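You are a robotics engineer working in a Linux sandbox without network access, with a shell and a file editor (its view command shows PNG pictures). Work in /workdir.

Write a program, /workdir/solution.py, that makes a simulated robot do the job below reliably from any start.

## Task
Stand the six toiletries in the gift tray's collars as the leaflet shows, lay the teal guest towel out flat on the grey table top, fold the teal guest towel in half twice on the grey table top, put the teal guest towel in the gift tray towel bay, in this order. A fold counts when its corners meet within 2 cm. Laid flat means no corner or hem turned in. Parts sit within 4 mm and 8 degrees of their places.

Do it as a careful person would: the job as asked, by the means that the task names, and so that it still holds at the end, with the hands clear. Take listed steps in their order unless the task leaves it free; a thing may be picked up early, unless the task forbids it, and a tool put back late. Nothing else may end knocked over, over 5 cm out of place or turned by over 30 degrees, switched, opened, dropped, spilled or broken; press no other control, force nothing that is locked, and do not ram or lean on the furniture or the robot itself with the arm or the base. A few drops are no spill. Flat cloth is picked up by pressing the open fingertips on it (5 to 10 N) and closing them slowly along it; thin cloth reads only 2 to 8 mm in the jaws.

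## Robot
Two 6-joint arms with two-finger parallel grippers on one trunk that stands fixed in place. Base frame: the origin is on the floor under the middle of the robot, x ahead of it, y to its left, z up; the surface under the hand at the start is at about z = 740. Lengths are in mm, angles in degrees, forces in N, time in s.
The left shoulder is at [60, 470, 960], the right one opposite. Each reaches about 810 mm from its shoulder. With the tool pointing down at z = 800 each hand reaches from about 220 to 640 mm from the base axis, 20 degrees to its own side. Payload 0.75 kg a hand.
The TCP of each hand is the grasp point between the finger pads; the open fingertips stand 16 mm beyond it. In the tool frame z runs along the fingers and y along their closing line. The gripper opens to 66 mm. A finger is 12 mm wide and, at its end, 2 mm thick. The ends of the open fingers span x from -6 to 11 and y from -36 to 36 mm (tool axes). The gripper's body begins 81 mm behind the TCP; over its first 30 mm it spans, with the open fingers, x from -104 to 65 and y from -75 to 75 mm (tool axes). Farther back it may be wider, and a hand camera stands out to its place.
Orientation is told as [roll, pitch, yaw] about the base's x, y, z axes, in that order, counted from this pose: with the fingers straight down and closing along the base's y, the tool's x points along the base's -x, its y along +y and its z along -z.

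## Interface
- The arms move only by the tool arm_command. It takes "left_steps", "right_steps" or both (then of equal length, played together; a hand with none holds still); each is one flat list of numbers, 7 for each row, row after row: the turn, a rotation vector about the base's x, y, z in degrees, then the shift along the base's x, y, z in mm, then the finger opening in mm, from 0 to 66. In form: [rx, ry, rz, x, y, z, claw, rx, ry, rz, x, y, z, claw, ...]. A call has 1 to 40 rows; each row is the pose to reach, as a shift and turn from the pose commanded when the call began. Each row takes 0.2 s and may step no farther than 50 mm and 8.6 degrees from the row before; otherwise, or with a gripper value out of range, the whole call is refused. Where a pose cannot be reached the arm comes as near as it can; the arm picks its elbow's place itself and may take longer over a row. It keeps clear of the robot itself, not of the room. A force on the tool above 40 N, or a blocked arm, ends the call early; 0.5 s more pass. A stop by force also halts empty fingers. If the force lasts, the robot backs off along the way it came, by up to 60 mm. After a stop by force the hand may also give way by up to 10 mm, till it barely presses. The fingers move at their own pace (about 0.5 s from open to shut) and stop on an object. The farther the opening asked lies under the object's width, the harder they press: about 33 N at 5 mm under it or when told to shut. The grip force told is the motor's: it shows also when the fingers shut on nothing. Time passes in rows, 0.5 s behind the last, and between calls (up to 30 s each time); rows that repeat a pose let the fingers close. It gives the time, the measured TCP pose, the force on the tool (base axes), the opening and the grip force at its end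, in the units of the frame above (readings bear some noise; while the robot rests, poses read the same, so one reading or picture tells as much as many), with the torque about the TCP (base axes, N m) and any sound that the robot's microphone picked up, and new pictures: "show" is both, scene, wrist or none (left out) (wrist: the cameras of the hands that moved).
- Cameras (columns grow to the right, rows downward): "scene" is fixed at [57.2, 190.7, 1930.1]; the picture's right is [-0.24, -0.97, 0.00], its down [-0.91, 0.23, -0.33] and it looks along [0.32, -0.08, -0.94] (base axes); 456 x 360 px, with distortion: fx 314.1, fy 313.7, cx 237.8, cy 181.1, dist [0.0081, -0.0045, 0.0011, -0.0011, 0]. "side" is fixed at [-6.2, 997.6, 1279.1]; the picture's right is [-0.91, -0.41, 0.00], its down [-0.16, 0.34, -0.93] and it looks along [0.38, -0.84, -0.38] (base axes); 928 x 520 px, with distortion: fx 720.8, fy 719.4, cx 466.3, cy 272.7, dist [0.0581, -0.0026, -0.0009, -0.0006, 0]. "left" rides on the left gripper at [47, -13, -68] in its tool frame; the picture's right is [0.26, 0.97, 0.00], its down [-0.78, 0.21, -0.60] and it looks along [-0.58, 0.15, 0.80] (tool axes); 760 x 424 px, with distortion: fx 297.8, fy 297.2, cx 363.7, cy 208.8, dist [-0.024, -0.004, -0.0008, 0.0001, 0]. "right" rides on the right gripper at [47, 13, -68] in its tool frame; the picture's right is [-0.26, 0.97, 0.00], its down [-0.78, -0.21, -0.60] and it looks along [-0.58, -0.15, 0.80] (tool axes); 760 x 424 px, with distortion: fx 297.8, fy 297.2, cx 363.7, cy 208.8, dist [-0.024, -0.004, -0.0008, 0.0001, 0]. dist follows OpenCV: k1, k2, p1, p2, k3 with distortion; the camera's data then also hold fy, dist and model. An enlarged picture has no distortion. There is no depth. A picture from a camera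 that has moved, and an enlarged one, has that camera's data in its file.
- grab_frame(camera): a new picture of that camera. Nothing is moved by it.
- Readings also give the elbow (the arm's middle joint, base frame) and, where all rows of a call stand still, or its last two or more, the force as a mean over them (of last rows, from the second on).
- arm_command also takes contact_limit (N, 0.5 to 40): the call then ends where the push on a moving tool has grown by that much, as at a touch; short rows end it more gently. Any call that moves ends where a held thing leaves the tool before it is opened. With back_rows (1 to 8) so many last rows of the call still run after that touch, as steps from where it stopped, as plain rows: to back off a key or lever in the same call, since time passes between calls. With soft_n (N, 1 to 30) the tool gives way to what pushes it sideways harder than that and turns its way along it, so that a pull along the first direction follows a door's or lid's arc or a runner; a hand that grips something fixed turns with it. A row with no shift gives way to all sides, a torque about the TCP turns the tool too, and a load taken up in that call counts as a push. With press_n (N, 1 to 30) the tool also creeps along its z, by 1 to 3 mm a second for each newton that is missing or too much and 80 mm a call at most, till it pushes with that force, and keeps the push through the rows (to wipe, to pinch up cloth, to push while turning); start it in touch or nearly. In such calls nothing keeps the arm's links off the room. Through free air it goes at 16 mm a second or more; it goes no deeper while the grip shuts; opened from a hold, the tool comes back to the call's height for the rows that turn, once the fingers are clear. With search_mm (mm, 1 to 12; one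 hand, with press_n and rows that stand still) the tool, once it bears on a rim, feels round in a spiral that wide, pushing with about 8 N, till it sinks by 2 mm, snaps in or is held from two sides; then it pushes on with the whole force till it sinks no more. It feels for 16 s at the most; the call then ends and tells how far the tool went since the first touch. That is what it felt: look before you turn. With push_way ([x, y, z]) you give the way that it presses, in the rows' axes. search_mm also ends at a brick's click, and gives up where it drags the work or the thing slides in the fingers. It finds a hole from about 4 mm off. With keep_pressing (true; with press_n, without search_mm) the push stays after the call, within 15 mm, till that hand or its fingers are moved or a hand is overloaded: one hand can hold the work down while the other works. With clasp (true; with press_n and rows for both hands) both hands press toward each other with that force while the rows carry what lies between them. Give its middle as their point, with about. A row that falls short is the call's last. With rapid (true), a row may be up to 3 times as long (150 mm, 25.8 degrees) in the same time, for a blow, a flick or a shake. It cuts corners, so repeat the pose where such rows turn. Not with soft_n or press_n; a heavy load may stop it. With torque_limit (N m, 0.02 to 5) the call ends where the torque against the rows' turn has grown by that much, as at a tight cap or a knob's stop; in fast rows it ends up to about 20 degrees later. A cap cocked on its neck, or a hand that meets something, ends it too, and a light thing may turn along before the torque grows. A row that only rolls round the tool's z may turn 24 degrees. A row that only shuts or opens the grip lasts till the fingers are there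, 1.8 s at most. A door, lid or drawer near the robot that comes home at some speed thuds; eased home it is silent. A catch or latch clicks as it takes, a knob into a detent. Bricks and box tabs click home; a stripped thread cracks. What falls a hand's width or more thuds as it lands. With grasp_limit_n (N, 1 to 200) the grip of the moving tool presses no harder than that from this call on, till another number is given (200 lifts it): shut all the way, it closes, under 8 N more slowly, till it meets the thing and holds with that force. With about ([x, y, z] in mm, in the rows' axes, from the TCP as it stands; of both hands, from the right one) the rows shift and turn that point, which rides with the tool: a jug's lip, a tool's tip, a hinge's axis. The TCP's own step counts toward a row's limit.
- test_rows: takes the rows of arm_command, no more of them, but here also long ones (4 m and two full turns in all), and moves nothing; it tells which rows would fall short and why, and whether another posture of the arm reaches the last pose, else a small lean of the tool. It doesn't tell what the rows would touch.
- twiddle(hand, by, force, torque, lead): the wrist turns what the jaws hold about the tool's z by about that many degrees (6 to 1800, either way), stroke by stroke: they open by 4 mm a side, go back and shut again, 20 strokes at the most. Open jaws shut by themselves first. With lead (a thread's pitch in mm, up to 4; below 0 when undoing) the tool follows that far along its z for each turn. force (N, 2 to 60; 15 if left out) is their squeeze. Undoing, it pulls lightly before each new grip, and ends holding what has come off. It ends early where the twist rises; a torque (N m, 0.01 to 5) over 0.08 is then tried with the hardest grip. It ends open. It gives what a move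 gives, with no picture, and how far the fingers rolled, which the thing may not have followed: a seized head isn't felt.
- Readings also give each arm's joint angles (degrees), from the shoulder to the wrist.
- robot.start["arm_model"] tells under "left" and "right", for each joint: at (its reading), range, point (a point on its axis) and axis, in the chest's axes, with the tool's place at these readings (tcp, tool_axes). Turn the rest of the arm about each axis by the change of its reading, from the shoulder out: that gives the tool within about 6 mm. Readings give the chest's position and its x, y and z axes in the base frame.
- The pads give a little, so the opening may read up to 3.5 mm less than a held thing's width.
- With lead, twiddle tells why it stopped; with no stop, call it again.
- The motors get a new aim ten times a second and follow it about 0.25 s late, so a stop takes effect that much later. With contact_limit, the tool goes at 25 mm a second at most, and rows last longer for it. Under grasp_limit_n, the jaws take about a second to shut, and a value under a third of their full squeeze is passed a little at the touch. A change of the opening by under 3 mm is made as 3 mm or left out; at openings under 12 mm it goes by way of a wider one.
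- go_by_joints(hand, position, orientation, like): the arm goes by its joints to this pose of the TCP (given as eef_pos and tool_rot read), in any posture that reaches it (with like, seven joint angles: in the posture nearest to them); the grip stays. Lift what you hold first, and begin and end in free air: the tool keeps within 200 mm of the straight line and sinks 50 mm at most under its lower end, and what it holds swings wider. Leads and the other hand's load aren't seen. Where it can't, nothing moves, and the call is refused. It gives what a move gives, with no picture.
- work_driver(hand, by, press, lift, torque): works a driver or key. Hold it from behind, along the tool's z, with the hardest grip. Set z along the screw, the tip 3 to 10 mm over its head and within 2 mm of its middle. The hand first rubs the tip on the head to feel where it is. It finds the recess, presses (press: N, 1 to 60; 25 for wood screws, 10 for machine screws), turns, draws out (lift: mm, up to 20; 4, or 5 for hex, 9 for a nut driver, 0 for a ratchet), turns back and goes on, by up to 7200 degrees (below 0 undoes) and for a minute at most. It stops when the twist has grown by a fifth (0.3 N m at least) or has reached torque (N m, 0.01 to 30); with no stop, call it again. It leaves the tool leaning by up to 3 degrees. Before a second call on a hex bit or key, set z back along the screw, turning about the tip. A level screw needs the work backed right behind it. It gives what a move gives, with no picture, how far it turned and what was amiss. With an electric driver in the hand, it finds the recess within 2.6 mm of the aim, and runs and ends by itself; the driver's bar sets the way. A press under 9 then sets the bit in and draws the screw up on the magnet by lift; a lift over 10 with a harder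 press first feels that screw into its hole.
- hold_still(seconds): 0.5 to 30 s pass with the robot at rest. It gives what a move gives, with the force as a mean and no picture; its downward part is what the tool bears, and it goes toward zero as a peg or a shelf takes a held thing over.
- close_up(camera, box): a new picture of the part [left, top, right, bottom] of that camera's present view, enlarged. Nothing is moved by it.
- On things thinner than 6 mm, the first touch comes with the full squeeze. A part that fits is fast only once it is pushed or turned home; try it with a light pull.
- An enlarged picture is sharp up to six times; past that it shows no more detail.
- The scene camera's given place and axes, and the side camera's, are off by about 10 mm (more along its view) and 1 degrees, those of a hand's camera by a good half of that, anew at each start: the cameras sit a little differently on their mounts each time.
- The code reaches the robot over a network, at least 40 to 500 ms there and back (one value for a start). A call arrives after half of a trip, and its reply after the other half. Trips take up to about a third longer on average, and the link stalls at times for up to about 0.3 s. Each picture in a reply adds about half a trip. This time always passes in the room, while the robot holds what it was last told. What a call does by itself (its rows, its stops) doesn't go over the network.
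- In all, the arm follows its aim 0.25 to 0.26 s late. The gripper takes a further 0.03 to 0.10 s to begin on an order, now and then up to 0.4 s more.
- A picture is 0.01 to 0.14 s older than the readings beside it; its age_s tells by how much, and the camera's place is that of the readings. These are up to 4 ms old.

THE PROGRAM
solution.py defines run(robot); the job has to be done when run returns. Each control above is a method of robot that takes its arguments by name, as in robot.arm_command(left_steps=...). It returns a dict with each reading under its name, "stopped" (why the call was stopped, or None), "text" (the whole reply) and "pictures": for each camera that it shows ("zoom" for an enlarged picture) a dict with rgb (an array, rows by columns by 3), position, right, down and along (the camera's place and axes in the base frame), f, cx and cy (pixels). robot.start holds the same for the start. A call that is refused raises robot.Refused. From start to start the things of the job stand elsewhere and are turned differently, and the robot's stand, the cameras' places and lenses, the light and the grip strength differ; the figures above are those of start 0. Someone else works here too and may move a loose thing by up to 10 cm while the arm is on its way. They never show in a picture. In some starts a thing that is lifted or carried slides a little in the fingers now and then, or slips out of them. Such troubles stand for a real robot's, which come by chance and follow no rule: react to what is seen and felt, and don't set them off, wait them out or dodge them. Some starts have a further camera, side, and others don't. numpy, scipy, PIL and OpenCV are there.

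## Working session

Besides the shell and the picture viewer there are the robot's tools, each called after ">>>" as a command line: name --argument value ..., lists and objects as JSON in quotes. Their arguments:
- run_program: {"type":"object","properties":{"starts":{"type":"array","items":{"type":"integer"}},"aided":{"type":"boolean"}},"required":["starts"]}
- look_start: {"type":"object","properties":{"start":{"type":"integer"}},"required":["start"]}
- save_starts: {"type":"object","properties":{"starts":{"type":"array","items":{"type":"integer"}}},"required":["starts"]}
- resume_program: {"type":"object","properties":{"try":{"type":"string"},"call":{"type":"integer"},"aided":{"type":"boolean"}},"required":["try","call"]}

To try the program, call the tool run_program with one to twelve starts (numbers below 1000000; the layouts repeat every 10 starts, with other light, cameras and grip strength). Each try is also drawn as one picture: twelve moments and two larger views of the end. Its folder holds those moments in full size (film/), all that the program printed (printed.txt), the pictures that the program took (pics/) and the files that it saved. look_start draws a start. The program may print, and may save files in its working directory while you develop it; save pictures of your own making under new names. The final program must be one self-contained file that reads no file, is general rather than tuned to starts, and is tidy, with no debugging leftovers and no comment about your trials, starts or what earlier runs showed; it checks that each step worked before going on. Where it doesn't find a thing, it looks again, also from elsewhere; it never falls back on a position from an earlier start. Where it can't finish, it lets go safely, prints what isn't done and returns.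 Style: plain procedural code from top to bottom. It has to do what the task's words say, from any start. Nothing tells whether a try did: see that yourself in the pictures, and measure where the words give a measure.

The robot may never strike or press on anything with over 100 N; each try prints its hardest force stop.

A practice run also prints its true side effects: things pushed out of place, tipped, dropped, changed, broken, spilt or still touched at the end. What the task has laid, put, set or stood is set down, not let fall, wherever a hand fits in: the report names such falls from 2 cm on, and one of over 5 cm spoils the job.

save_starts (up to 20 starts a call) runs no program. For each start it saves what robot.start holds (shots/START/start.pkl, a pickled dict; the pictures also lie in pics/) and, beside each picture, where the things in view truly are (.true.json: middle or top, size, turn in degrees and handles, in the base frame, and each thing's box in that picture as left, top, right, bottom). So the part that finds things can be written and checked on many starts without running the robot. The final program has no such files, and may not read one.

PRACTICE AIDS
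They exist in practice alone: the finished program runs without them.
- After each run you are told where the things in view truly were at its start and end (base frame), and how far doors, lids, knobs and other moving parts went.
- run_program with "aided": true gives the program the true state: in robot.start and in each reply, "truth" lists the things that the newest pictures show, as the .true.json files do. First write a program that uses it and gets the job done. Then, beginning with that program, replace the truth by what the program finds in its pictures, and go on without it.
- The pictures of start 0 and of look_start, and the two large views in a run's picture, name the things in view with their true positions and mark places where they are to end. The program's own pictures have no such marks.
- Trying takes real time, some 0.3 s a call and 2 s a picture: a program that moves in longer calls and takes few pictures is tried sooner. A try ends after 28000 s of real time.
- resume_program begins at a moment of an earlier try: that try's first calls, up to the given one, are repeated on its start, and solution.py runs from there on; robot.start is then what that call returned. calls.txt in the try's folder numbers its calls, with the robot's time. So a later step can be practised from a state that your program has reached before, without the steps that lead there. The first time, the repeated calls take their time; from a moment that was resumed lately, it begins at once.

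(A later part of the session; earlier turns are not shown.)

```bash
cd /workdir; cat src/d_things.py src/e_room.py src/f_survey.py
```

```text
# ---------------------------------------------------------------- the leaflet

DRAWINGS = np.array([[-151, 214], [-50, 208], [50, 208], [151, 210], [-155, 109], [-68, 108], [27, 108],
                     [-101, 40], [102, 42]])  # the middles of the trays drawn on the page


def on_page(spots):
    """Points of the leaflet, from how far right of its middle and how far up its page they lie."""
    spots = np.asarray(spots, float)
    return np.stack([0.451 * spots[..., 1], -spots[..., 0], 0.892 * spots[..., 1]], axis=-1)


def leaflet_points():
    page = on_page(block(np.linspace(-210, 210, 22), np.linspace(0, 297, 16), (0,)))
    prop = page[np.abs(page[:, 1]) > 200] * [-0.44, 1, 1] + 193 * X
    return placed(S["leaflet"], np.r_[page, prop]) if S["leaflet"] else np.empty((0, 3))


def search_leaflet(views):
    """The pose of the leaflet's foot, found by the pattern of its drawings; None if no view shows it."""
    spots = block(np.arange(-195, 196, 15), np.arange(10, 280, 15), (0,))[:, :2]
    drawn = (np.linalg.norm((spots[:, None] - DRAWINGS) / [36, 26], axis=2) < 1).any(1)
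    points, pattern = on_page(spots), np.where(drawn, 1 / drawn.sum(), -1.5 / (~drawn).sum())
    inks = [np.where(behind_fingers(view) | hull_mask(view, tray_points(8)), np.float32(0),
                     np.clip(tint(view["rgb"], WOOD + 5, 1.0) * 25 - 0.5, 0, 1)) for view in views]
    best, top = np.array([680.0, 0, 0]), 0.0
    for steps, counts, every in (((20, 20, 8), (12, 22, 5), 3), ((5, 5, 2), (5, 5, 4), 1)):
        trials = best + block(*(step * np.arange(-count, count + 1) for step, count in zip(steps, counts)))
        scores = np.zeros(len(trials))
        for yaw in np.unique(trials[:, 2]):
            these = trials[:, 2] == yaw
            world = (trials[these] * [1, 1, 0] + TABLE * Z)[:, None] + points[::every] @ turn(Z * yaw).T
            for view, ink in zip(views, inks):
                scores[these] += every * np.nan_to_num(sample(ink, project(view, world))) @ pattern[::every]
        best, top = trials[scores.argmax()], scores.max()
    return level_pose(best) if top > 0.2 else None


# ---------------------------------------------------------------- the toiletries

def lathed(*profile):
    return np.concatenate([ring(radius, z, 36) for radius, z in profile])


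BOTTLE = dict(size=(28, 28, 86), body=lathed((13.6, 0), (14.3, 1), (14.3, 63.7), (9.8, 69.5)), label=(18, 60),
              cap=lathed((9.8, 69.5), (9.8, 84), (7.8, 86)), pale=1, grip=44)
ITEMS = {  # in its own frame each stands on the origin; pale tells a white cap from a black one
    "shower gel": dict(BOTTLE, hue=132),
    "bath foam": dict(BOTTLE, hue=215),
    "soap": dict(size=(52, 24, 70), body=block((-26.2, 26.2), (-12.2, 12.2), (0, 70)), cap=None, hue=357, grip=42),
    "body butter": dict(size=(42, 42, 41), body=lathed((19.3, 0), (21.1, 1.8), (21.1, 28)), label=(0, 0),
                        cap=lathed((21.2, 28), (21.2, 40.4), (20.6, 41)), pale=1, hue=267, grip=29, faint=True),
    "lip balm": dict(size=(18, 18, 66), body=lathed((7.7, 0), (9.3, 1.7), (9.3, 44.2)), label=(0, 0),
                     cap=lathed((9.1, 44.2), (9.1, 65), (8.1, 66)), pale=1, hue=43, grip=44),
    "bath oil": dict(size=(22, 22, 64), body=lathed((9.5, 0), (11.3, 1.8), (11.3, 45.7), (8.4, 50.8)), label=(10, 43),
                     cap=lathed((8.4, 50.8), (8.4, 63.5), (7.9, 64)), pale=-1, hue=16, grip=30)}


def item_points(name):
    item = ITEMS[name]
    return item["body"] if item["cap"] is None else np.r_[item["body"], item["cap"]]


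def colour_of(view, name, narrow):
    return tint(view["rgb"], ITEMS[name]["hue"], narrow) * (1.8 if "faint" in ITEMS[name] else 1)


def middle_of(name, pose):
    return placed(pose, Z * ITEMS[name]["size"][2] / 2)


def inside(view, points, corners, margin):
    """Which points the picture shows more than margin mm inside the outline of the corners."""
    hull = cv2.convexHull(project(view, corners).astype(np.float32))
    depths = [cv2.pointPolygonTest(hull, (float(u), float(v)), True) for u, v in project(view, points)]
    return np.array(depths) > margin * scale_at(view, points)


def item_edges(view, name, colour, light, pose):
    """The edges of the coloured body, but for where a label may be, and those of the cap."""
    item = ITEMS[name]
    body = silhouette(view, pose, item["body"], 1.5)
    tinted = np.minimum(colour, 0.06) + 0.2 * colour
    if item["cap"] is None:
        return [(tinted, 0.018, *body)]
    cap = silhouette(view, pose, item["cap"], 1.5)
    bare = ~inside(view, placed(pose, body[0]), placed(pose, item["cap"]), -0.7)
    bare &= (body[0][:, 2] <= item["label"][0]) | (body[0][:, 2] >= item["label"][1])
    framed = inside(view, placed(pose, cap[0]), placed(pose, item["body"]), 0.8)
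    free = ~inside(view, placed(pose, cap[0]), placed(pose, item["body"]), -1.0)
    return [(tinted, 0.018, *(part[bare] for part in body)), (-colour, 0.03, *(part[framed] for part in cap)),
            (item["pale"] * light, 0.08, *(part[free] for part in cap))]


def fit_item(view, name, guess, doubt, spread, hidden=False):
    """The item's pose as this view has it, and the share of its outline that bears that out."""
    blind = np.where(behind_fingers(view) | hidden, np.nan, 0).astype(np.float32)
    colour, light = colour_of(view, name, 2.0) + blind, brightness(view["rgb"]) + blind
    reaches = [r for r in (12, 8, 5, 3, 2, 1.5, 1) if r <= doubt]
    return fit_edges(view, guess, lambda pose: item_edges(view, name, colour, light, pose), reaches, spread)[:2]


def glimpses(view, name):
    """Patches of the item's colour and about its size on the table: (place, pixels), the likeliest first."""
    item = ITEMS[name]
    colour = colour_of(view, name, 2.5)
    if item["hue"] < 60:
        colour[grown(hull_mask(view, tray_points(4)), 2) & (colour < 0.22)] = 0
    if S["leaflet"]:
        colour[hull_mask(view, placed(S["leaflet"], on_page(block((-220, 220), (-8, 305), (0,)))))] = 0
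    mask = (colour > 0.04) & ~behind_fingers(view) & (view["rgb"].max(-1) > 40)
    scale = scale_at(view, on_level(view, view["size"] / 2, TABLE))
    count, labels = cv2.connectedComponents(grown(mask, min(25, 7 * scale)).astype(np.uint8))
    found = []
    for label in range(1, count):
        pixels = np.argwhere(mask & (labels == label))[:, ::-1]
        if len(pixels) < 8:
            continue
        middle, radius = cv2.minEnclosingCircle(pixels.astype(np.float32))
        place = on_level(view, middle, TABLE + item["body"][:, 2].max() / 2)
        scale = scale_at(view, place)
        mass = np.minimum(colour[pixels[:, 1], pixels[:, 0]], 0.15).sum() / scale**2
        away = min(length((place - S["arm"][hand]["shoulder"])[:2]) for hand in HANDS)
        ruled_out = any(other == name and length((place - spot)[:2]) < 25 for other, spot in S["ruled out"])
        if place[0] > 100 and away < 770 and mass > 4 and 2 * radius / scale < 1.35 * length(item["size"]):
            found.append((mass * (0.1 if away > 700 or ruled_out else 1), at(place, TABLE), pixels))
    return [entry[1:] for entry in sorted(found, key=lambda entry: -entry[0])]


def resting_poses(name, place):
    """The ways in which the item can stand or lie with its middle over the place."""
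    size = np.array(ITEMS[name]["size"], float)
    faces = [np.eye(3), turn(Y * 90)] + [turn(X * 90)] * (name == "soap") + [turn(X * 180)] * (name == "body butter")
    for face in faces:
        spins = range(0, 180, 20) if name == "soap" else range(0, 360, 24) if abs(face[2, 2]) < 0.5 else (0,)
        for yaw in spins:
            axes = turn(Z * yaw) @ face
            yield place + Z * (np.abs(face[2]) @ size / 2) - axes[:, 2] * size[2] / 2, axes


def recognise(view, name, place, pixels):
    """The pose that best explains a patch of the item's colour, and how well it does, from 0 to 1."""
    item = ITEMS[name]
    patch = np.zeros(view["size"][::-1], np.uint8)
    cv2.fillConvexPoly(patch, cv2.convexHull(pixels.astype(np.int32)), 1)
    open_view, middle = ~behind_fingers(view), np.argwhere(patch).mean(0)[::-1]
    trials = []
    for pose in resting_poses(name, place):
        height = placed(pose, item["body"].mean(0))[2]
        for _ in range(2):
            shape = hull_mask(view, placed(pose, item["body"])) & open_view
            if shape.any():
                moves = on_level(view, [middle, np.argwhere(shape).mean(0)[::-1]], height)
                pose = pose[0] + moves[0] - moves[1], pose[1]
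        shape = hull_mask(view, placed(pose, item["body"])) & open_view
        trials.append(((shape & (patch > 0)).sum() / (shape | (patch > 0)).sum() + 0.1 * standing(pose), pose))
    poses = [pose for _, pose in sorted(trials, key=lambda trial: -trial[0])]
    fits = [fit_item(view, name, pose, 12, [0.5, 0.5, 10, 8, 8, 0.5] if standing(pose) else [1, 1, 10, 8, 8, 3])
            for pose in [pose for pose in poses if standing(pose)][:2] + [pose for pose in poses if not standing(pose)][:3]]
    return max(fits, key=lambda fit: fit[1] + 0.1 * standing(fit[0]))


def band_down(view, pose):
    """The soap's pose with its foot at the end where the carton's sides have their dark band."""
    contrast = 0.0
    for normal, depth, across in ((X, 26, 8 * Y), (-X, 26, 8 * Y), (Y, 12, 22 * X), (-Y, 12, 22 * X)):
        spots = normal * depth + np.linspace(-across, across, 9) + np.array([4 * Z, 66 * Z])[:, None]
        light = brightness(view["rgb"]) + np.where(behind_fingers(view), np.nan, 0).astype(np.float32)
        foot, head = sample(light, project(view, placed(pose, spots)))
        in_sight = unit(view["pose"][0] - middle_of("soap", pose)) @ pose[1] @ normal
        contrast += max(in_sight - 0.3, 0) * np.median(np.nan_to_num(head - foot))
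    return chain(pose, (70 * Z, turn(X * 180))) if contrast < -0.08 else pose


def markings(view, scale):
    """The fine detail of a picture of that many pixels to the mm, whatever the light."""
    image = np.log(view["rgb"] + 15).astype(np.float32)
    detail = np.tanh(8 * (cv2.GaussianBlur(image, (0, 0), 0.5 * scale) - cv2.GaussianBlur(image, (0, 0), 1.2 * scale)))
    detail[grown(behind_fingers(view), 1.5 * scale)] = np.nan
    return detail


def face_of(view, name, pose):
    """The best marked points on the side of the item that the view shows, and how they look."""
    parts = [part for part in (ITEMS[name]["cap"], ITEMS[name]["body"]) if part is not None]
    scale, eye = float(scale_at(view, middle_of(name, pose))), placed(inverse(pose), view["pose"][0])
    masks = [hull_mask(view, placed(pose, part)) for part in parts]
    free, dice, points = ~grown(~np.any(masks, axis=0), 2.5 * scale), np.random.default_rng(0), []
    for part, mask in zip(parts, masks):
        hull = ConvexHull(part)
        facets = part[hull.simplices]
        areas = np.linalg.norm(np.cross(facets[:, 1] - facets[:, 0], facets[:, 2] - facets[:, 0]), axis=1)
        drawn = dice.choice(len(facets), int(areas.sum() / 3), p=areas / areas.sum())
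        spots = np.einsum("ij,ijk->ik", dice.dirichlet((1, 1, 1), len(drawn)), facets[drawn])
        u, v = np.clip(np.round(project(view, placed(pose, spots))).astype(int), 0, view["size"] - 1).T
        points.append(spots[(np.sum(unit(eye - spots) * hull.equations[drawn, :3], 1) > 0.1) & free[v, u]])
        free &= ~mask
    points = np.concatenate(points + [np.zeros((1, 3))])
    looks = np.nan_to_num(sample(markings(view, scale), project(view, placed(pose, points))[None])[0])
    best = np.argsort(-np.abs(looks).sum(1))[:500]
    return points[best], looks[best]


def track_face(view, name, guess, face, hand_at):
    """The pose of a held item that may have slid or turned between the pads, and how well its face matches."""
    points, looks = face
    image = markings(view, float(scale_at(view, middle_of(name, guess))))
    pivot, across = hand_at[0] - 6 * hand_at[1][:, 2], hand_at[1][:, 1]

    def slid(angle, aside, up):
        axes = turn(across * angle)
        return pivot + axes @ (guess[0] - pivot) + aside * np.cross(across, Z) + up * Z, axes @ guess[1]

    best = np.zeros(3)
    for steps, counts in (((2, 1, 1), (10, 5, 24)), ((0.5, 0.25, 0.25), (5, 6, 6))):
        trials = best + block(*(step * np.arange(-count, count + 1) for step, count in zip(steps, counts)))
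        now = np.nan_to_num(sample(image, project(view, np.array([placed(slid(*trial), points) for trial in trials]))))
        match = (now * looks).sum((1, 2)) / np.sqrt(np.square(now).sum((1, 2)) * np.square(looks).sum() + 1e-9)
        index = (match - np.minimum(np.linalg.norm(trials * [0.03, 0.04, 0.004], axis=1), 0.25)).argmax()
        best = trials[index]
    return slid(*best), match[index]


def standing(pose):
    return pose[1][2, 2] > 0.95


# ---------------------------------------------------------------- the towel, seen from above

TEAL = 172
MAP_LOW, MAP_HIGH = np.array([80.0, -700]), np.array([860.0, 640])


def towel_map(views, z, cell):
    """Which cells of the level z show the towel in all the views that see them."""
    layers = []
    for view in views:
        teal = tint(view["rgb"], TEAL, 2.0)
        blind = behind_fingers(view) if view["name"] in HANDS else (view["rgb"].max(-1) < 75) & (teal < 0.03)
        layers.append(from_above(view, np.where(blind, np.nan, teal), MAP_LOW, MAP_HIGH, z, cell))
    cloth = np.nan_to_num(np.fmin.reduce(layers)) > 0.035
    count, labels, stats, _ = cv2.connectedComponentsWithStats(cloth.astype(np.uint8))
    return labels == 1 + stats[1:, cv2.CC_STAT_AREA].argmax() if count > 1 else cloth


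# ---------------------------------------------------------------- keeping clear

PALM = np.array([[(-104, -75, -127), (65, 75, -97)], [(-145, -75, -240), (65, 75, -127)],
                 [(30, -35, -100), (65, 35, -68)]], float)
FINGER = np.array([[(-9, 0, -20), (10, 6, 0)], [(-14, 0, -50), (18, 14, -20)], [(-23, 0, -97), (30, 28, -50)]], float)
TRUNK = 135.0
PALM_CORNERS = np.concatenate([block(*box.T) for box in PALM])


def hand_boxes(hand, width):
    """Boxes that enclose the hand and what it holds, in sets, each with its frame in the hand's."""
    finger = FINGER + Y * width / 2
    sets = [((np.zeros(3), np.eye(3)), np.concatenate([PALM, finger, np.sort(finger * [1, -1, 1], axis=1)]))]
    if hand in S["held"]:
        name, grip = S["held"][hand]
        sets.append((grip, np.array([[item_points(name).min(0), item_points(name).max(0)]])))
    return sets


def obstacles(but=None, heap=True):
    """Points on all that stands on the table."""
    points = [leaflet_points(), placed(S["tray"], frame_edges(0, TRAY_HALF, TRAY_HALF, TRAY_RIM, 1, 12)[0])]
    for name, pose in S["item"].items():
        if name != but and name not in [held for held, _ in S["held"].values()]:
            skin = block(np.linspace(-26, 26, 6), (-12, 12), (70,)) if name == "soap" else item_points(name)[::4]
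            points += [placed(pose, skin * [1, 1, share]) for share in (1, 0.75, 0.5, 0.2)]
    return np.concatenate(points + [S["heap"]] * heap)


def clearance(pose, boxes, points):
    """The least distance from the boxes at the pose to the points, and from the palm to the table."""
    least = placed(pose, PALM_CORNERS)[:, 2].min() - TABLE
    for frame, bounds in boxes:
        local = placed(inverse(chain(pose, frame)), points)
        local = local[np.abs(local).max(1) < 330]
        gaps = np.maximum(np.maximum(bounds[:, :1] - local, local - bounds[:, 1:]), 0)
        least = min(least, np.sqrt(np.square(gaps).sum(-1).min(initial=1e4)))
    return least


def trunk_gap(pose):
    """How far the low parts of the hand and the wrist are in front of the robot's own trunk."""
    points = np.r_[placed(pose, PALM_CORNERS), [placed(pose, -205 * Z) - 50 * X]]
    return points[points[:, 2] < 960, 0].min(initial=400) - TRUNK


def raised(pose, z):
    return at(pose[0], max(z, pose[0][2])), pose[1]


def facing(hand, point):
    """The yaw of the hand when its arm points straight at the point."""
    return bearing(point - S["arm"][hand]["shoulder"])


def route_margin(hand, start, route, boxes, points):
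    """The least clearance along the straight lines through the poses; negative if the arm cannot follow."""
    least, q = 100.0, read_joints(hand, start)
    for pose in route:
        step = step_between(start, pose)
        count = int(max(length(step[3:]) / 15, length(step[:3]) / 6)) + 1
        for i in range(1, count + 1):
            here = nudged(start, step * i / count)
            q, before = read_joints(hand, here), q
            if slack(hand, here) < -1 or np.abs(q - before).max() > 40:
                return -1.0
            least = min(least, clearance(here, boxes, points))
        start = pose
    return least


def route_to(hand, goal):
    """The simplest way to the goal that keeps well clear of everything, or else the clearest."""
    start, boxes, points = hand_pose(hand), hand_boxes(hand, S["arm"][hand]["claw"]), obstacles()
    wanted = min(30.0, *(0.9 * clearance(pose, boxes, points) for pose in (start, goal)))
    swung = true_pose(hand, (joints_now(hand) + read_joints(hand, goal)) / 2)
    shoulder = S["arm"][hand]["shoulder"]
    near = shoulder + 360 * heading(facing(hand, swung[0])), attitude(facing(hand, swung[0]))
    routes = [[goal], [swung, goal]]
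    for z in (890, 940, 1060):
        ends = raised(start, z), raised(goal, z)
        routes += [[ends[0], *middle, ends[1], goal] for middle in ([], [raised(swung, z)], [(at(near[0], z), near[1])])]
    margins = []
    for route in routes:
        margins.append(route_margin(hand, start, route, boxes, points))
        if margins[-1] >= max(wanted, 1):
            break
    if max(margins) < 0 or clearance(goal, boxes, obstacles(heap=False)) <= 0:
        raise GiveUp("the %s hand has no clear way" % hand)
    return routes[len(margins) - 1 - int(np.argmax(margins[::-1]))]


def travel(hand, goal, **options):
    return go(hand, *route_to(hand, goal), **options)


def park(hand):
    """Take the hand out of the other's way and out of the pictures."""
    goal = at(S["arm"][hand]["shoulder"] + [235, 20 * SIDE[hand], 0], 1040), attitude(0)
    if length(hand_pose(hand)[0] - goal[0]) > 40:
        travel(hand, goal, pace=42)


def pose_to_see(hand, target, axes, distance):
    """The pose with these axes in which the hand's camera has the target just above the fingertips."""
    eye, lens_axes = S["camera"][hand]["given"]
    return target - axes @ (eye + distance * unit(lens_axes[:, 2] - 0.2 * lens_axes[:, 1])), axes


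# ---------------------------------------------------------------- taking stock

def find_tray():
    """Find the tray roughly, with the scene camera or else with the right hand's."""
    for name in ("scene", "right"):
        view = look(name)
        guess = search_tray(view)
        if guess is not None:
            S["tray"] = guess
            return
    for y in (-400, -100):
        go("right", (np.array([300.0, y, 1100]), attitude(facing("right", np.array([300.0, y, 0])))))
        guess = search_tray(look("right"))
        if guess is not None:
            S["tray"] = guess
            return
    raise GiveUp("the gift tray is nowhere to be seen")


def viewpoints(hand, count):
    """Poses of the hand that see the tray and differ in their joints as much as they can."""
    middle, poses = S["tray"][0], []
    for yaw, tilt, roll in block(np.arange(-120, 81, 20), np.arange(-25, 46, 14), (-30, -15, 0, 15, 30)):
        for distance in (300, 380) if hand == "right" else (460, 530, 600, 680, 760):
            pose = pose_to_see(hand, middle, attitude(yaw, tilt, roll), distance)
            corners = np.r_[placed(pose, PALM_CORNERS), [pose[0]]]
            low, high = corners.min(0), corners.max(0)
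            behind_tray = high[0] > middle[0] + TRAY_HALF and low[2] < 1060
            free = (low > ([90, -640, 890] if hand == "right" else [90, -150, 920])).all() and not behind_tray
            if free and slack(hand, pose) > 8 and abs(read_joints(hand, pose)[5]) < 115:
                poses.append(pose)
    if len(poses) < count:
        raise GiveUp("the %s hand cannot look at the tray" % hand)
    q = np.array([read_joints(hand, pose) for pose in poses]) * [1, 1, 1, 1, 1, 0.6]
    chosen = [int(np.linalg.norm(q - q.mean(0), axis=1).argmin())]
    while len(chosen) < count:
        chosen.append(int(np.linalg.norm(q[:, None] - q[chosen], axis=2).min(1).argmax()))
    return [poses[i] for i in chosen[:1] + sorted(chosen[1:], key=lambda i: q[i, 5])]


def agree_on_tray(views):
    """Calibrate from these views of the tray; tells whether enough of each hand's agree."""
    for doubt in (60, 5):
        guesses = [as_taken(view, S["tray"]) if doubt < 10 else S["tray"] for view in views]
        fits = [fit_tray(view, guess, doubt) for view, guess in zip(views, guesses)]
        sightings = [(view, pose, firmness) for view, (pose, share, firmness) in zip(views, fits) if share > 0.35]
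        if not sightings:
            return False
        misfits = calibrate(sightings)
    agreeing = [view["name"] for (view, _, _), misfit in zip(sightings, misfits) if misfit < 6]
    return all(agreeing.count(hand) >= 6 for hand in HANDS)


def learn_the_rig():
    """Look at the tray from many poses and work out where the hands and the cameras really are."""
    for _ in range(3):
        find_tray()
        views = []
        for hand in ("right", "left"):
            whole = []
            for number, pose in enumerate(viewpoints(hand, 8)):
                travel(hand, pose, pace=42)
                if number in (0, 4):
                    whole.append(look(hand))
                    learn_balance(whole[-1])
                if hand == "right" and number == 0:
                    sides = [chain(S["tray"], (np.zeros(3), turn(Z * yaw))) for yaw in (0, 90, 180, 270)]
                    S["tray"] = max(sides, key=lambda side: fit_tray(whole[0], side, 60)[1])
                if hand == "left" and number == 0:
                    views.append(look("scene", tray_points(90)))
                views.append(look(hand, tray_points(60)))
            S["camera"][hand]["fingers"] = find_fingers(hand, whole)[0]
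            park(hand)
        if agree_on_tray(views):
            return
    raise GiveUp("the cameras do not agree on where the tray is")


def overview(hand, number=0):
    """A picture of the table from high over it; the numbers give different standpoints."""
    x, y, yaw, tilt = ((-110, 330, -25, -5), (-110, 150, -30, 0), (-60, 480, -5, -12), (-130, 220, 20, -5),
                       (-40, 250, -60, -10))[number % 5]
    goal = np.array([S["tray"][0][0] + x, SIDE[hand] * y, 1070]), attitude(SIDE[hand] * yaw, tilt)
    travel(hand, goal, pace=42)
    return look(hand)


def note_heap(views):
    """Keep the crumpled towel as points to stay clear of."""
    cloth = towel_map(views, TABLE + 15, 10.0)
    cells = np.argwhere(cloth)
    heights = np.minimum(8 + 12 * cv2.distanceTransform(cloth.astype(np.uint8), cv2.DIST_L2, 3)[cloth], 65)
    if len(cells) > 50:
        S["heap"] = np.c_[MAP_LOW + 10.0 * cells, TABLE + heights]


def note_items(views, names):
    """Keep the rough places of those of the items that the views show somewhere new."""
    for name in names:
        seen = [(view, *found) for view in views for found in glimpses(view, name)[:2]]
        known, best = S["item"].get(name), 0.15
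        if known is not None and any(length((place - middle_of(name, known))[:2]) < 35 for _, place, _ in seen):
            continue
        for view, place, pixels in seen:
            pose, share = recognise(view, name, place, pixels)
            witnesses = sum(length(place - other) < 35 for _, other, _ in seen) - 1
            ruled_out = sum(other == name and length((place - spot)[:2]) < 25 for other, spot in S["ruled out"])
            merit = (share + 0.3 * witnesses + 0.1 * standing(pose) + 0.05 * np.log(len(pixels) / 8)) / (1 + ruled_out)
            if merit > best:
                S["item"][name], best = pose, merit


def take_stock():
    """Find the leaflet, the towel and the toiletries."""
    views = [look("scene", block((150, 900), (-400, 600), (TABLE,))), overview("right", 1)]
    park("right")
    for number in range(1, 6):
        views.append(overview("left", number))
        if number > 1:
            S["leaflet"] = S["leaflet"] or search_leaflet(views)
            note_items(views[1:], [name for name in ITEMS if name not in S["item"]])
            if S["leaflet"] and len(S["item"]) == len(ITEMS):
                break
    note_items(views, [name for name in ITEMS if name not in S["item"]])
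    note_heap(views)
```

```bash
cd /workdir; cat src/g_items.py; cat exp/e5.py; cat sv.py tl.sh mk.py
```

```text
# ---------------------------------------------------------------- handling the toiletries

FEELERS = np.array([[0, 0, 0], [-1.8, 0, 0], [1.8, 0, 0], [0, 1.5, 0], [0, -1.5, 0], [0, 0, 0], [-3.4, 0, 0],
                    [3.4, 0, 0], [-1.8, 1.3, 0], [1.8, -1.3, 0], [-1.8, -1.3, 0], [1.8, 1.3, 0]])  # aims after a miss


def span(name, pose, axes):
    """The item's width between the fingers of a hand with these axes."""
    return float(np.ptp(item_points(name) @ pose[1].T @ axes[:, 1]))


def gape(name, pose, axes):
    return min(66.0, span(name, pose, axes) + 26)


def hover(name, pose, hand_at):
    """The pose from which the hand comes down on the item, and sees it."""
    point, axes = hand_at
    clear = max(placed(pose, item_points(name))[:, 2].max() + 20, TABLE + 85)
    return point - unit(axes[:, 2] - Z) * (clear - point[2]) / -unit(axes[:, 2] - Z)[2] + 12 * axes[:, 0], axes


def reach_cost(hand, name, pose, hand_at, points):
    """How awkward it is for the open hand to be on the item like this; None if it cannot be."""
    spare = min(slack(hand, hand_at), slack(hand, hover(name, pose, hand_at)))
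    if spare < 3 or min(trunk_gap(hand_at), trunk_gap(hover(name, pose, hand_at))) < -10:
        return None
    boxes = hand_boxes(None, gape(name, pose, hand_at[1]))
    room = min(clearance(here, boxes, points) for here in (hand_at, hover(name, pose, hand_at)))
    if room < 3 or clearance(hand_at, [(boxes[0][0], PALM)], S["heap"]) < 3:
        return None
    failures = sum(length(step_between(hand_at, other)) < 25 for other in S["failed poses"])
    return (abs(read_joints(hand, hand_at)[5]) / 60 + max(0, 25 - room) / 5 + max(0, 15 - spare) / 6 + 6 * failures
            + max(0, 15 - clearance(hand_at, boxes, S["heap"])) / 5 + max(0, 15 - trunk_gap(hand_at)) / 8)


def by_towel(name, pose):
    return (np.linalg.norm((S["heap"] - pose[0])[:, :2], axis=1) < ITEMS[name]["size"][0] / 2 + 30).any()


def grasps(hand, name, pose):
    """The poses in which the hand can take the item, as (cost, pose), the best first."""
    item, options = ITEMS[name], []
    if abs(pose[1][2, 2]) > 0.9:
        yaws = [(yaw, 0) for yaw in range(0, 360, 15)]
        if name == "soap":
            yaws = [(bearing(pose[1][:, 0]) + yaw, 7 * bool(yaw % 180)) for yaw in range(0, 360, 90)]
        height = min(item["size"][2] - 12, 55) if by_towel(name, pose) else item["grip"]
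        pad = middle_of(name, pose) + Z * (height + 6 - item["size"][2] / 2)
        tilts = ((20, 0), (8, 1), (32, 1.5)) if pose[1][2, 2] > 0 else ((45, 0), (30, 2))
        options = [(pad, attitude(yaw, tilt), cost + more) for yaw, more in yaws for tilt, cost in tilts]
    else:
        pad, head = placed(pose, Z * max(0.62 * item["size"][2], 33)), bearing(pose[1][:, 2])
        pad[2] = max(pad[2], placed(pose, item_points(name))[:, 2].min() + 12)
        options = [(pad, attitude(head + about, tilt), cost) for about, tilt, cost in
                   ((180, 45, 0), (0, -35, 0), (0, -25, 3), (180, 20, 12), (180, 0, 12), (0, 0, 12), (0, 20, 12))]
    found, points = [], obstacles(name, heap=False)
    for pad, axes, extra in options:
        hand_at = pad + 6 * axes[:, 2], axes
        cost = reach_cost(hand, name, pose, hand_at, points)
        if cost is not None:
            found.append((cost + extra, hand_at))
    return sorted(found, key=lambda entry: entry[0])


def around(name, pose, margin):
    half = np.array(ITEMS[name]["size"]) / 2 + margin
    return placed(pose, block((-half[0], half[0]), (-half[1], half[1]), (-margin / 2, 2 * half[2] - margin)))


def hidden_by_items(view, but):
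    """The pixels that items nearer to the camera than the one named may hide."""
    mask, eye = np.zeros(view["size"][::-1], bool), view["pose"][0]
    for name, pose in S["item"].items():
        in_front = but is None or length(pose[0] - eye) < length(S["item"][but][0] - eye)
        if name != but and in_front and ((around(name, pose, 0) - eye) @ view["pose"][1][:, 2]).max() > 30:
            mask |= grown(hull_mask(view, placed(pose, item_points(name))), 2 * scale_at(view, pose[0]))
    return mask


def examine(hand, name):
    """Look closely at the item where it is thought to be, or else around; tells whether it was made out."""
    known = S["item"][name]
    view = look(hand, around(name, known, 22))
    pose, share = fit_item(view, name, known, 8, [0.5, 0.5, 10, 8, 8, 2] if standing(known) else [3, 3, 10, 8, 8, 4],
                           hidden_by_items(view, name))
    if share < 0.55:
        view = look(hand)
        for lift in (0, 18, 36):
            if share < 0.55:
                fits = [recognise(view, name, place + lift * Z, pixels) for place, pixels in glimpses(view, name)[:2]]
                pose, share = max(fits + [(pose, share)], key=lambda fit: fit[1] - 0.003 * abs(fit[0][0][2] - TABLE))
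    if share > 0.25:
        S["item"][name] = band_down(view, pose) if name == "soap" else pose
    return share > 0.45


def feel_grip(hand, view):
    """Measure in the view how the held item now sits in the fingers; tells whether it was made out."""
    name, grip = S["held"][hand]
    here = hand_pose(hand)
    pose, match = track_face(view, name, chain(here, grip), S["face"], here)
    if match > 0.35:
        S["held"][hand] = name, chain(inverse(here), pose)
        S["item"][name] = pose
    return match > 0.35


def still_holding(hand):
    """Whether the item is still between the fingers; if not, it is noted as lost."""
    name, grip = S["held"][hand]
    S["item"][name] = chain(hand_pose(hand), grip)
    if abs(opening(hand) + 1.5 - span(name, grip, np.eye(3))) < 6:
        return True
    del S["held"][hand]
    del S["item"][name]
    set_claws({hand: 66})
    return False


def upright(pose):
    return pose[0], turn(Z * bearing(pose[1][:, 0]))


def squared(name, grip):
    """The item's pose in the hand once the pads have squared and centred it."""
    up = unit(grip[1][:, 2] * [1, 0, 1])
    broadside = name == "soap" and abs(grip[1][1, 0]) > 0.7
    return (middle_of(name, grip) * [1, 0, 1] - up * ITEMS[name]["size"][2] / 2,
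            np.c_[np.cross(Y, up), Y, up] @ turn(Z * 90 * broadside))


def approach(hand, name):
    """Hover over the item until it is where it was thought to be; gives the pose to take it in, or None."""
    for _ in range(4):
        options = grasps(hand, name, S["item"][name])
        if not options:
            return None
        aimed_at, goal = S["item"][name], options[0][1]
        S["arm"][hand]["claw"] = gape(name, aimed_at, goal[1])
        travel(hand, hover(name, aimed_at, goal), pace=40)
        if length(hand_pose(hand)[0] - hover(name, aimed_at, goal)[0]) > 20:
            S["failed poses"].append(goal)
        seen = examine(hand, name)
        change = step_between(aimed_at, S["item"][name])
        like = [option for _, option in grasps(hand, name, S["item"][name])
                if length(turn_of(option[1] @ goal[1].T)) < 16]
        if seen and like and length(change[3:]) < 12 and length(change[:2]) < 10:
            return min(like, key=lambda option: length(turn_of(option[1] @ goal[1].T)))
    S["ruled out"].append((name, middle_of(name, S["item"].pop(name))))
    return None


def pick(hand, name):
    """Take the item and lift it a little; tells whether the hand has it."""
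    goal = approach(hand, name)
    if goal is None:
        return False
    settle({hand: hover(name, S["item"][name], goal)}, within=3)
    stopped = go(hand, goal, pace=14)
    settle({hand: goal}, within=2.5)
    pose, share = fit_item(look(hand, around(name, S["item"][name], 15)), name, S["item"][name], 5, [0.3, 0.3, 5, 4, 4, 1])
    off = (middle_of(name, pose) - middle_of(name, S["item"][name])) @ goal[1]
    if stopped or length(hand_pose(hand)[0] - goal[0]) > 7:
        S["failed poses"].append(goal)
    elif share > 0.35 and abs(off[0]) < 3.5 and abs(off[1]) < 6:
        gaping = S["arm"][hand]["claw"]
        set_claws({hand: 0}, rows=7)
        here = hand_pose(hand)
        grip = squared(name, chain(inverse(here), upright(pose) if standing(pose) else pose))
        with_cloth = opening(hand) > span(name, grip, np.eye(3)) - 0.6
        if not (with_cloth and by_towel(name, pose)):
            S["held"][hand], S["face"] = (name, grip), face_of(look(hand), name, chain(here, grip))
            go(hand, shifted(hand, 35 * Z), pace=18)
            return still_holding(hand)
        S["failed poses"].append(goal)
        set_claws({hand: gaping}, rows=4)
    go(hand, hover(name, pose, hand_pose(hand)), pace=20)
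    return False


def let_go(hand):
    """Open the fingers and draw them off the item."""
    name, grip = S["held"].pop(hand)
    here = hand_pose(hand)
    pose = S["item"][name] = chain(here, grip)
    set_claws({hand: min(66, opening(hand) + 17)}, rows=4)
    go(hand, hover(name, pose, here), pace=20)


def carry(hand, item_goal):
    """Take the held item to the pose; tells whether it is still held."""
    travel(hand, chain(item_goal, inverse(S["held"][hand][1])), pace=30)
    return still_holding(hand)


def free_spots(name, radius):
    """Bare places on the table, those first that both hands reach well and that have room around them."""
    near = S["tray"][0][0] - TRAY_HALF
    spots = block(np.arange(near + 10, near + 330, 15), np.arange(-300, 450, 15), (TABLE,))
    taken = np.r_[obstacles(name), placed(S["tray"], block(*[np.arange(-120, 121, 40)] * 2, (0,)))]
    room = np.array([np.linalg.norm(taken[:, :2] - spot[:2], axis=1).min() for spot in spots])
    reach = np.max([np.linalg.norm((spots - S["arm"][hand]["shoulder"])[:, :2], axis=1) for hand in HANDS], axis=0)
    merit = np.minimum(room, 70) - 0.6 * np.maximum(reach - 590, 0) - 0.5 * np.maximum(max(near + 40, 290) - spots[:, 0], 0)
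    return [spots[i] for i in np.argsort(-merit) if room[i] > radius + 14]


def set_down(hand):
    """Stand the held item on the table, or else lay it there, in such a way that the right hand can take it."""
    name, grip = S["held"][hand]
    points, best = obstacles(name, heap=False), (np.inf, None)
    stands_at = bearing(-grip[1][::-2, 2])
    tilts = [(wrap(stands_at + more), 15 * bool(more)) for more in (0, 90, -90) if abs(wrap(stands_at + more)) < 80]
    for rank, spot in enumerate(free_spots(name, ITEMS[name]["size"][0 if abs(stands_at) < 50 else 2] / 2)[::2]):
        if best[0] < 3 + rank / 3:
            break
        for tilt, extra in tilts:
            onward = None
            for yaw in range(0, 360, 15):
                axes = attitude(yaw, tilt) @ grip[1]
                pose = spot - at(middle_of(name, (0, axes)), (item_points(name) @ axes[2]).min()), axes
                cost = reach_cost(hand, name, pose, chain(pose, inverse(grip)), points)
                if cost is not None and cost + extra + rank / 3 < best[0]:
                    if onward is None or name == "soap" or extra:
                        onward = min([entry[0] for entry in grasps("right", name, pose)] + [30])
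                    best = min(best, (cost + extra + onward + rank / 3, pose), key=lambda entry: entry[0])
    if best[1] is None:
        raise GiveUp("there is no room to set the %s down" % name)
    point, axes = best[1]
    if not carry(hand, (point + 40 * Z, axes)):
        return
    feel_grip(hand, look(hand))
    for height in (30, 21, 13, 5, -2):
        if go(hand, chain((point + height * Z, axes), inverse(S["held"][hand][1])), pace=5) or force(hand)[2] > 9:
            break
    if still_holding(hand):
        let_go(hand)
        S["item"][name] = at(S["item"][name][0], point[2]), axes


def collar_pose(name, height=0.0):
    """The pose of an item that stands in its collar, or that high over it."""
    return chain(S["tray"], (np.array([COLLAR_ROW, COLLARS[S["collar"][name]][0], TRAY_FLOOR + height]), turn(Z * 90)))


def follow_tray(view, doubt, firmly=False):
    """Take the tray's pose from the view; tells whether it was made out, and if asked, firmly both ways."""
    hidden = hidden_by_items(view, None)
    best = fit_tray(view, S["tray"], 0, hidden)
    for shift in (0 * Y, 6 * Y, -6 * Y, 14 * Y, -14 * Y):
        if best[1] < 0.88:
            other = fit_tray(view, chain(S["tray"], (shift, np.eye(3))), doubt, hidden)
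            best = other if other[1] > best[1] + 0.04 else best
    pose, share, firmness = best
    if share < 0.58 or (firmly and np.diag(np.linalg.inv(firmness + np.diag([4] * 3 + [0.04] * 3)))[3:5].max() > 0.5):
        return False
    S["tray"] = pose
    S["item"].update({name: collar_pose(name) for name in S["packed"]})
    return True


def regain_tray():
    """Find the tray again from high above."""
    for yaw, aside in ((30, 0), (-20, 110), (70, -110), (10, -110), (50, 110)):
        axes = attitude(yaw, -5)
        travel("right", pose_to_see("right", S["tray"][0] + aside * axes[:, 1], axes, 440), pace=30)
        if "right" in S["held"] and not still_holding("right"):
            return
        view, last = look("right"), S["tray"]
        for guess in (last, search_tray(view) or last):
            S["tray"] = guess[0], turn(Z * wrap(bearing(guess[1][:, 0]) - bearing(last[1][:, 0]), 90)) @ last[1]
            if follow_tray(view, 30, firmly=True):
                return
        S["tray"] = last
    raise GiveUp("the gift tray is no longer to be seen")


def sight_collar(hand):
    """Hold the item beside its collar and measure the tray; gives the view, or None if the item was lost."""
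    name = S["held"][hand][0]
    for _ in range(3):
        for aside, firmly in (((20, -30, 0), True), ((25, -75, 0), True), ((-5, -50, 0), True), ((-30, 0, 0), False)):
            point, axes = collar_pose(name, 48)
            pose = point + S["tray"][1] @ aside, axes
            if clearance(chain(pose, inverse(S["held"][hand][1])), hand_boxes(hand, opening(hand)), obstacles()) > 3:
                if not carry(hand, pose):
                    return None
                view = look(hand)
                if follow_tray(view, 8, firmly):
                    return view
        regain_tray()
        if hand not in S["held"]:
            return None
    raise GiveUp("the collar of the %s cannot be seen" % name)


def lower_into_collar(hand, aside):
    """Bring the held item straight down into its collar, or back up if it meets the rim; tells whether it is in."""
    name, grip = S["held"][hand]

    def over_rim(height):
        return chain(chain(collar_pose(name, COLLAR_RIM - TRAY_FLOOR + height), (aside, np.eye(3))), inverse(grip))

    for _ in range(5):
        settle({hand: over_rim(12)}, within=1.2)
        go(hand, over_rim(5), pace=4)
        if length((chain(hand_pose(hand), grip)[0] - chain(over_rim(5), grip)[0])[:2]) < 1.2:
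            break
    free = max(force(hand)[2], 2)
    for height, lag, push in ((-5, 4, 3.5), (-11, 4.5, 5), (TRAY_FLOOR - COLLAR_RIM - 1, 7, 40)):
        go(hand, over_rim(height), pace=4)
        if hand_pose(hand)[0][2] - over_rim(height)[0][2] > lag or force(hand)[2] > free + push:
            go(hand, over_rim(20), pace=10)
            return False
    return True


def insert(hand):
    """Stand the held item in its collar, or else back on the table."""
    name, as_picked = S["held"][hand]
    for _ in range(7):
        view = sight_collar(hand)
        if view is None:
            return
        if not feel_grip(hand, view) or length(step_between(as_picked, S["held"][hand][1])[:3]) > 5:
            break
        go(hand, chain(collar_pose(name, 34), inverse(S["held"][hand][1])), pace=12)
        view, tray = look(hand), S["tray"]
        if not still_holding(hand):
            return
        feel_grip(hand, view)
        if not follow_tray(view, 3) or length(S["tray"][0] - tray[0]) > 5:
            continue
        S["tray"] = nudged(tray, step_between(tray, S["tray"]) / 2)
        home = lower_into_collar(hand, FEELERS[S["misses"].count(name) % len(FEELERS)])
        if not still_holding(hand):
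            return
        if home:
            let_go(hand)
            return
        S["misses"].append(name)
    set_down(hand)


def seated(view, name):
    """Whether the view shows the item standing in its collar."""
    place = collar_pose(name)
    collar = placed(place, np.r_[ITEMS[name]["body"] * [1.4, 1.4, 0], ITEMS[name]["body"] * [1.4, 1.4, 0] + 19 * Z])
    hidden = hull_mask(view, collar) | hull_mask(view, placed(S["tray"], block((DIVIDER + 4,), (-140, 140), (0, 31))))
    pose, share = fit_item(view, name, place, 3, [1.5, 1.5, 2, 2, 2, 2], hidden)
    top = Z * ITEMS[name]["size"][2]
    S["debug"] = name, placed(pose, top) - placed(place, top), share
    return share > 0.4 and length(placed(pose, top) - placed(place, top)) < 5


def check_collars(names):
    """Look at the row of collars from over the towel bay, and note which of these items stand in theirs."""
    doubtful = list(names)
    for yaw, distance in ((15, 210), (-15, 240), (35, 190)):
        middle = np.mean([collar_pose(name, 30)[0] for name in doubtful], axis=0)
        axes = attitude(bearing(S["tray"][1][:, 0]) + yaw, 5)
        travel("right", raised(pose_to_see("right", middle, axes, distance), TABLE + 120), pace=30)
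        view = look("right")
        if not follow_tray(view, 8):
            regain_tray()
            continue
        doubtful = [name for name in doubtful if not seated(look("right", around(name, collar_pose(name), 15)), name)]
        if not doubtful:
            break
    for name in names:
        if name in S["packed"]:
            S["packed"].remove(name)
        if name not in doubtful:
            S["packed"].append(name)
            S["item"][name] = collar_pose(name)


def search_item(name):
    """Look for a lost item from ever new standpoints."""
    for number in range(10):
        hand = HANDS[number % 2]
        park(HANDS[1 - number % 2])
        note_items([overview(hand, number // 2)], [name])
        if name in S["item"]:
            return
    raise GiveUp("the %s is nowhere to be seen" % name)


def pack(name):
    """Bring one toiletry into its collar, by way of the table's middle if the right hand cannot reach it."""
    for _ in range(12):
        if name not in S["item"]:
            search_item(name)
        pose = S["item"][name]
        costs = {hand: min([entry[0] for entry in grasps(hand, name, pose)] + [np.inf]) for hand in HANDS}
        hand = "right" if costs["right"] < min(costs["left"] + 5, np.inf) else "left"
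        if costs[hand] == np.inf:
            S["ruled out"].append((name, middle_of(name, S["item"].pop(name))))
            continue
        if hand == "left":
            park("right")
        else:
            view = overview("left")
            note_items([view], [other for other in ITEMS if other not in S["packed"] and other != name])
        if not pick(hand, name):
            continue
        if hand == "left" or not standing(S["item"][name]) or opening(hand) > 46:
            set_down(hand)
            continue
        insert(hand)
        if name in S["item"] and length(S["item"][name][0] - collar_pose(name)[0]) < 15:
            check_collars([name])
            if name in S["packed"]:
                return
    raise GiveUp("the %s could not be stood in its collar" % name)
def run(robot):
    robot=Proxy(robot); spy()
    try:
        begin(robot)
        for n in ITEMS:
            log('=====',n); pack(n); log('packed',n,S['debug'],tpose(n))
        park('right')
    except Exception: log(traceback.format_exc()); print('failed')
    log('END',robot.n); dump(); save_state('state.pkl')
import sys; exec(open('dev.py').read())
ims=[]; both=len(sys.argv)>4
for run in sys.argv[3].split(','):
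    K,s=pickle.load(open(f'runs/{run}/keep.pkl','rb')); S.update(s)
    for k in K:
        if 'map' in k:
          for m in k['map'][:1+both]:
            im=np.ascontiguousarray(m[::-1,::-1,::-1]); px=lambda p:(int(im.shape[1]-1-(p[1]+330)/1.5),int(im.shape[0]-1-(p[0]-130)/1.5))
            for p in k['loop'][::2]: cv2.circle(im,px(p),0,(0,255,255),-1)
            for v in k['V']: cv2.line(im,px(v['point']),px(v['point']-15*v['inward']),(255,0,0),2); cv2.putText(im,str(int(v['angle'])),px(v['point']-30*v['inward']),0,.4,(255,0,0),1)
            for i,c in enumerate(k['C']): cv2.putText(im,str(i),(px(c)[0]-5,px(c)[1]+5),0,.55,(0,0,255),2)
            for p,c in zip(k.get('hold',[]),'LR'): cv2.putText(im,c,(px(p)[0]-6,px(p)[1]+6),0,.6,(255,255,255),2)
            cv2.putText(im,f"{run[-1]}:{k['tag']} {k['n']}",(5,18),0,.6,(0,255,255),2); ims.append(im)
        elif 'u8' in k and 'item' not in k:
            k['rgb']=k['u8']; im=draw(k,k.get('sets',[])); t=k['truth'].get('teal guest towel')
            if t:
              for i,u in enumerate(project(k,np.array(t['own_corners'],float))):
                if np.abs(u).max()<3000: cv2.putText(im,str(i),(int(u[0])-5,int(u[1])+5),0,.8,(0,0,255),2)
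            cv2.putText(im,f"{k['tag']} {k['n']}",(5,28),0,.9,(0,255,255),2); ims.append(im)
mont(ims,'v/a.png',int(sys.argv[1]),int(sys.argv[2]))
#!/bin/bash
grep -v "grab_f\|close_up\|settle<" /workdir/runs/$1/log.txt | grep "${2:-.}" | sed -E "s/ real=[0-9]+//; s/ t=[0-9]+//; s/ +/ /g; s/move<//; s/<body//; s/\. / /g; s/ g=[0-9.]+//g; s/\{'press_n.*\}//" | cut -c1-${3:-170}
import sys,glob
src=''.join(open(f).read() for f in sorted(glob.glob('/workdir/src/[a-z]_*.py')))
if len(sys.argv)>1: src+=open('/workdir/exp/dev_tail.py').read()+''.join(open(f).read() for f in sys.argv[1:] if f!='-')
compile(src,'solution.py','exec'); open('/workdir/solution.py','w').write(src); print(len(src.splitlines()),'lines')
```

```bash
cd /workdir; ./tl.sh 028_start8 . 220; python3 sv.py 3 460 028_start8
```

```text
resumed /workdir/runs/027_start8/state_443.pkl
#444 stand_off<survey_towel<survey_ l n=3 [ 287.5 355.1 1153.9] F=[ 5.2 -1.7 5.4] o=65.8 r n=3 [ 290.3 -225.2 1154.8] F=[4.1 5.3 4.9] o=66.0 
SHOW [[259, 5, 761], [247, -13, 759], [247, -20, 749], [251, -24, 743]] open 0.27 top 783.0 hems [(135, 2), (169, 2), (142, 4), (183, 6)]
MARK 446
#447 travel<park l n=15 [ 294.2 490.6 1038.5] F=[0.9 0 4.4] o=65.8 
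#448 together<pinch<put_in_bay r n=19 [301 -15.9 808 ] F=[1.4 1.5 3.6] o=66.0 
 sight right [327.2 -24 740 ] -> [327.3 -23.4 740 ] true [251 -24 743.]
#450 together<pinch<put_in_bay r n=3 [326.7 -8.8 789.7] F=[-6.4 -8.5 2.4] o=60.0 
#451 together<pinch<put_in_bay r n=6 [325.7 -11.6 754.9] F=[ 0.3 -0.2 3.7] o=60.0 
#452 press<pinch<put_in_bay r n=5 [326.2 -11.6 749.9] F=[-2.5 -1.5 15.1] o=60.4  
#453 press<pinch<put_in_bay r n=10 [335.2 17 753.4] F=[-0.9 -6.1 12 ] o=8.9  
#454 set_claws<pinch<put_in_bay r n=2 [335.2 17.3 753.5] F=[-0.9 -5.5 11.9] o=8.8 
SNAP pinch [[273, 8, 775], [267, -3, 778], [273, -14, 771], [281, -21, 755]] open 0.24 top 782.0
#456 sweep<sweep_<put_in_bay r n=15 [324.2 108.1 923.3] F=[ 7.6 14.1 -1.2] o=7.9 
SNAP sw [[255, 130, 898], [243, 109, 927], [249, 97, 928], [267, 74, 910]] open 0.09 top 946.0
#458 sweep<sweep_<put_in_bay r n=33 [ 329.1 -384 931.3] F=[1.1 1.7 3.2] o=7.9 
SNAP sw [[262, -357, 917], [258, -358, 945], [260, -371, 947], [266, -408, 937]] open 0.09 top 950.0
#460 sweep<sweep_<put_in_bay r n=14 [ 332.9 -521.6 765.2] F=[-5.8 4 6.7] o=7.9 
[[267.0, -497.0, 766.0], [265.0, -504.0, 793.0], [272.0, -512.0, 798.0], [277.0, -538.0, 787.0]]
#462 release<put_in_bay r n=5 [ 334.2 -539.3 764.1] F=[-5.7 4.4 2.6] o=42.1 
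#463 together<release<put_in_bay r n=5 [ 332.4 -540.3 833.3] F=[-0.8 0.6 -4.7] o=42.0 
#464 travel r n=11 [ 263.3 -547.2 913.7] F=[ 1 1.4 -3.7] o=42.0 
[[265.0, -508.0, 766.0], [254.0, -547.0, 765.0], [253.0, -578.0, 755.0], [253.0, -576.0, 749.0]]
END 465
```

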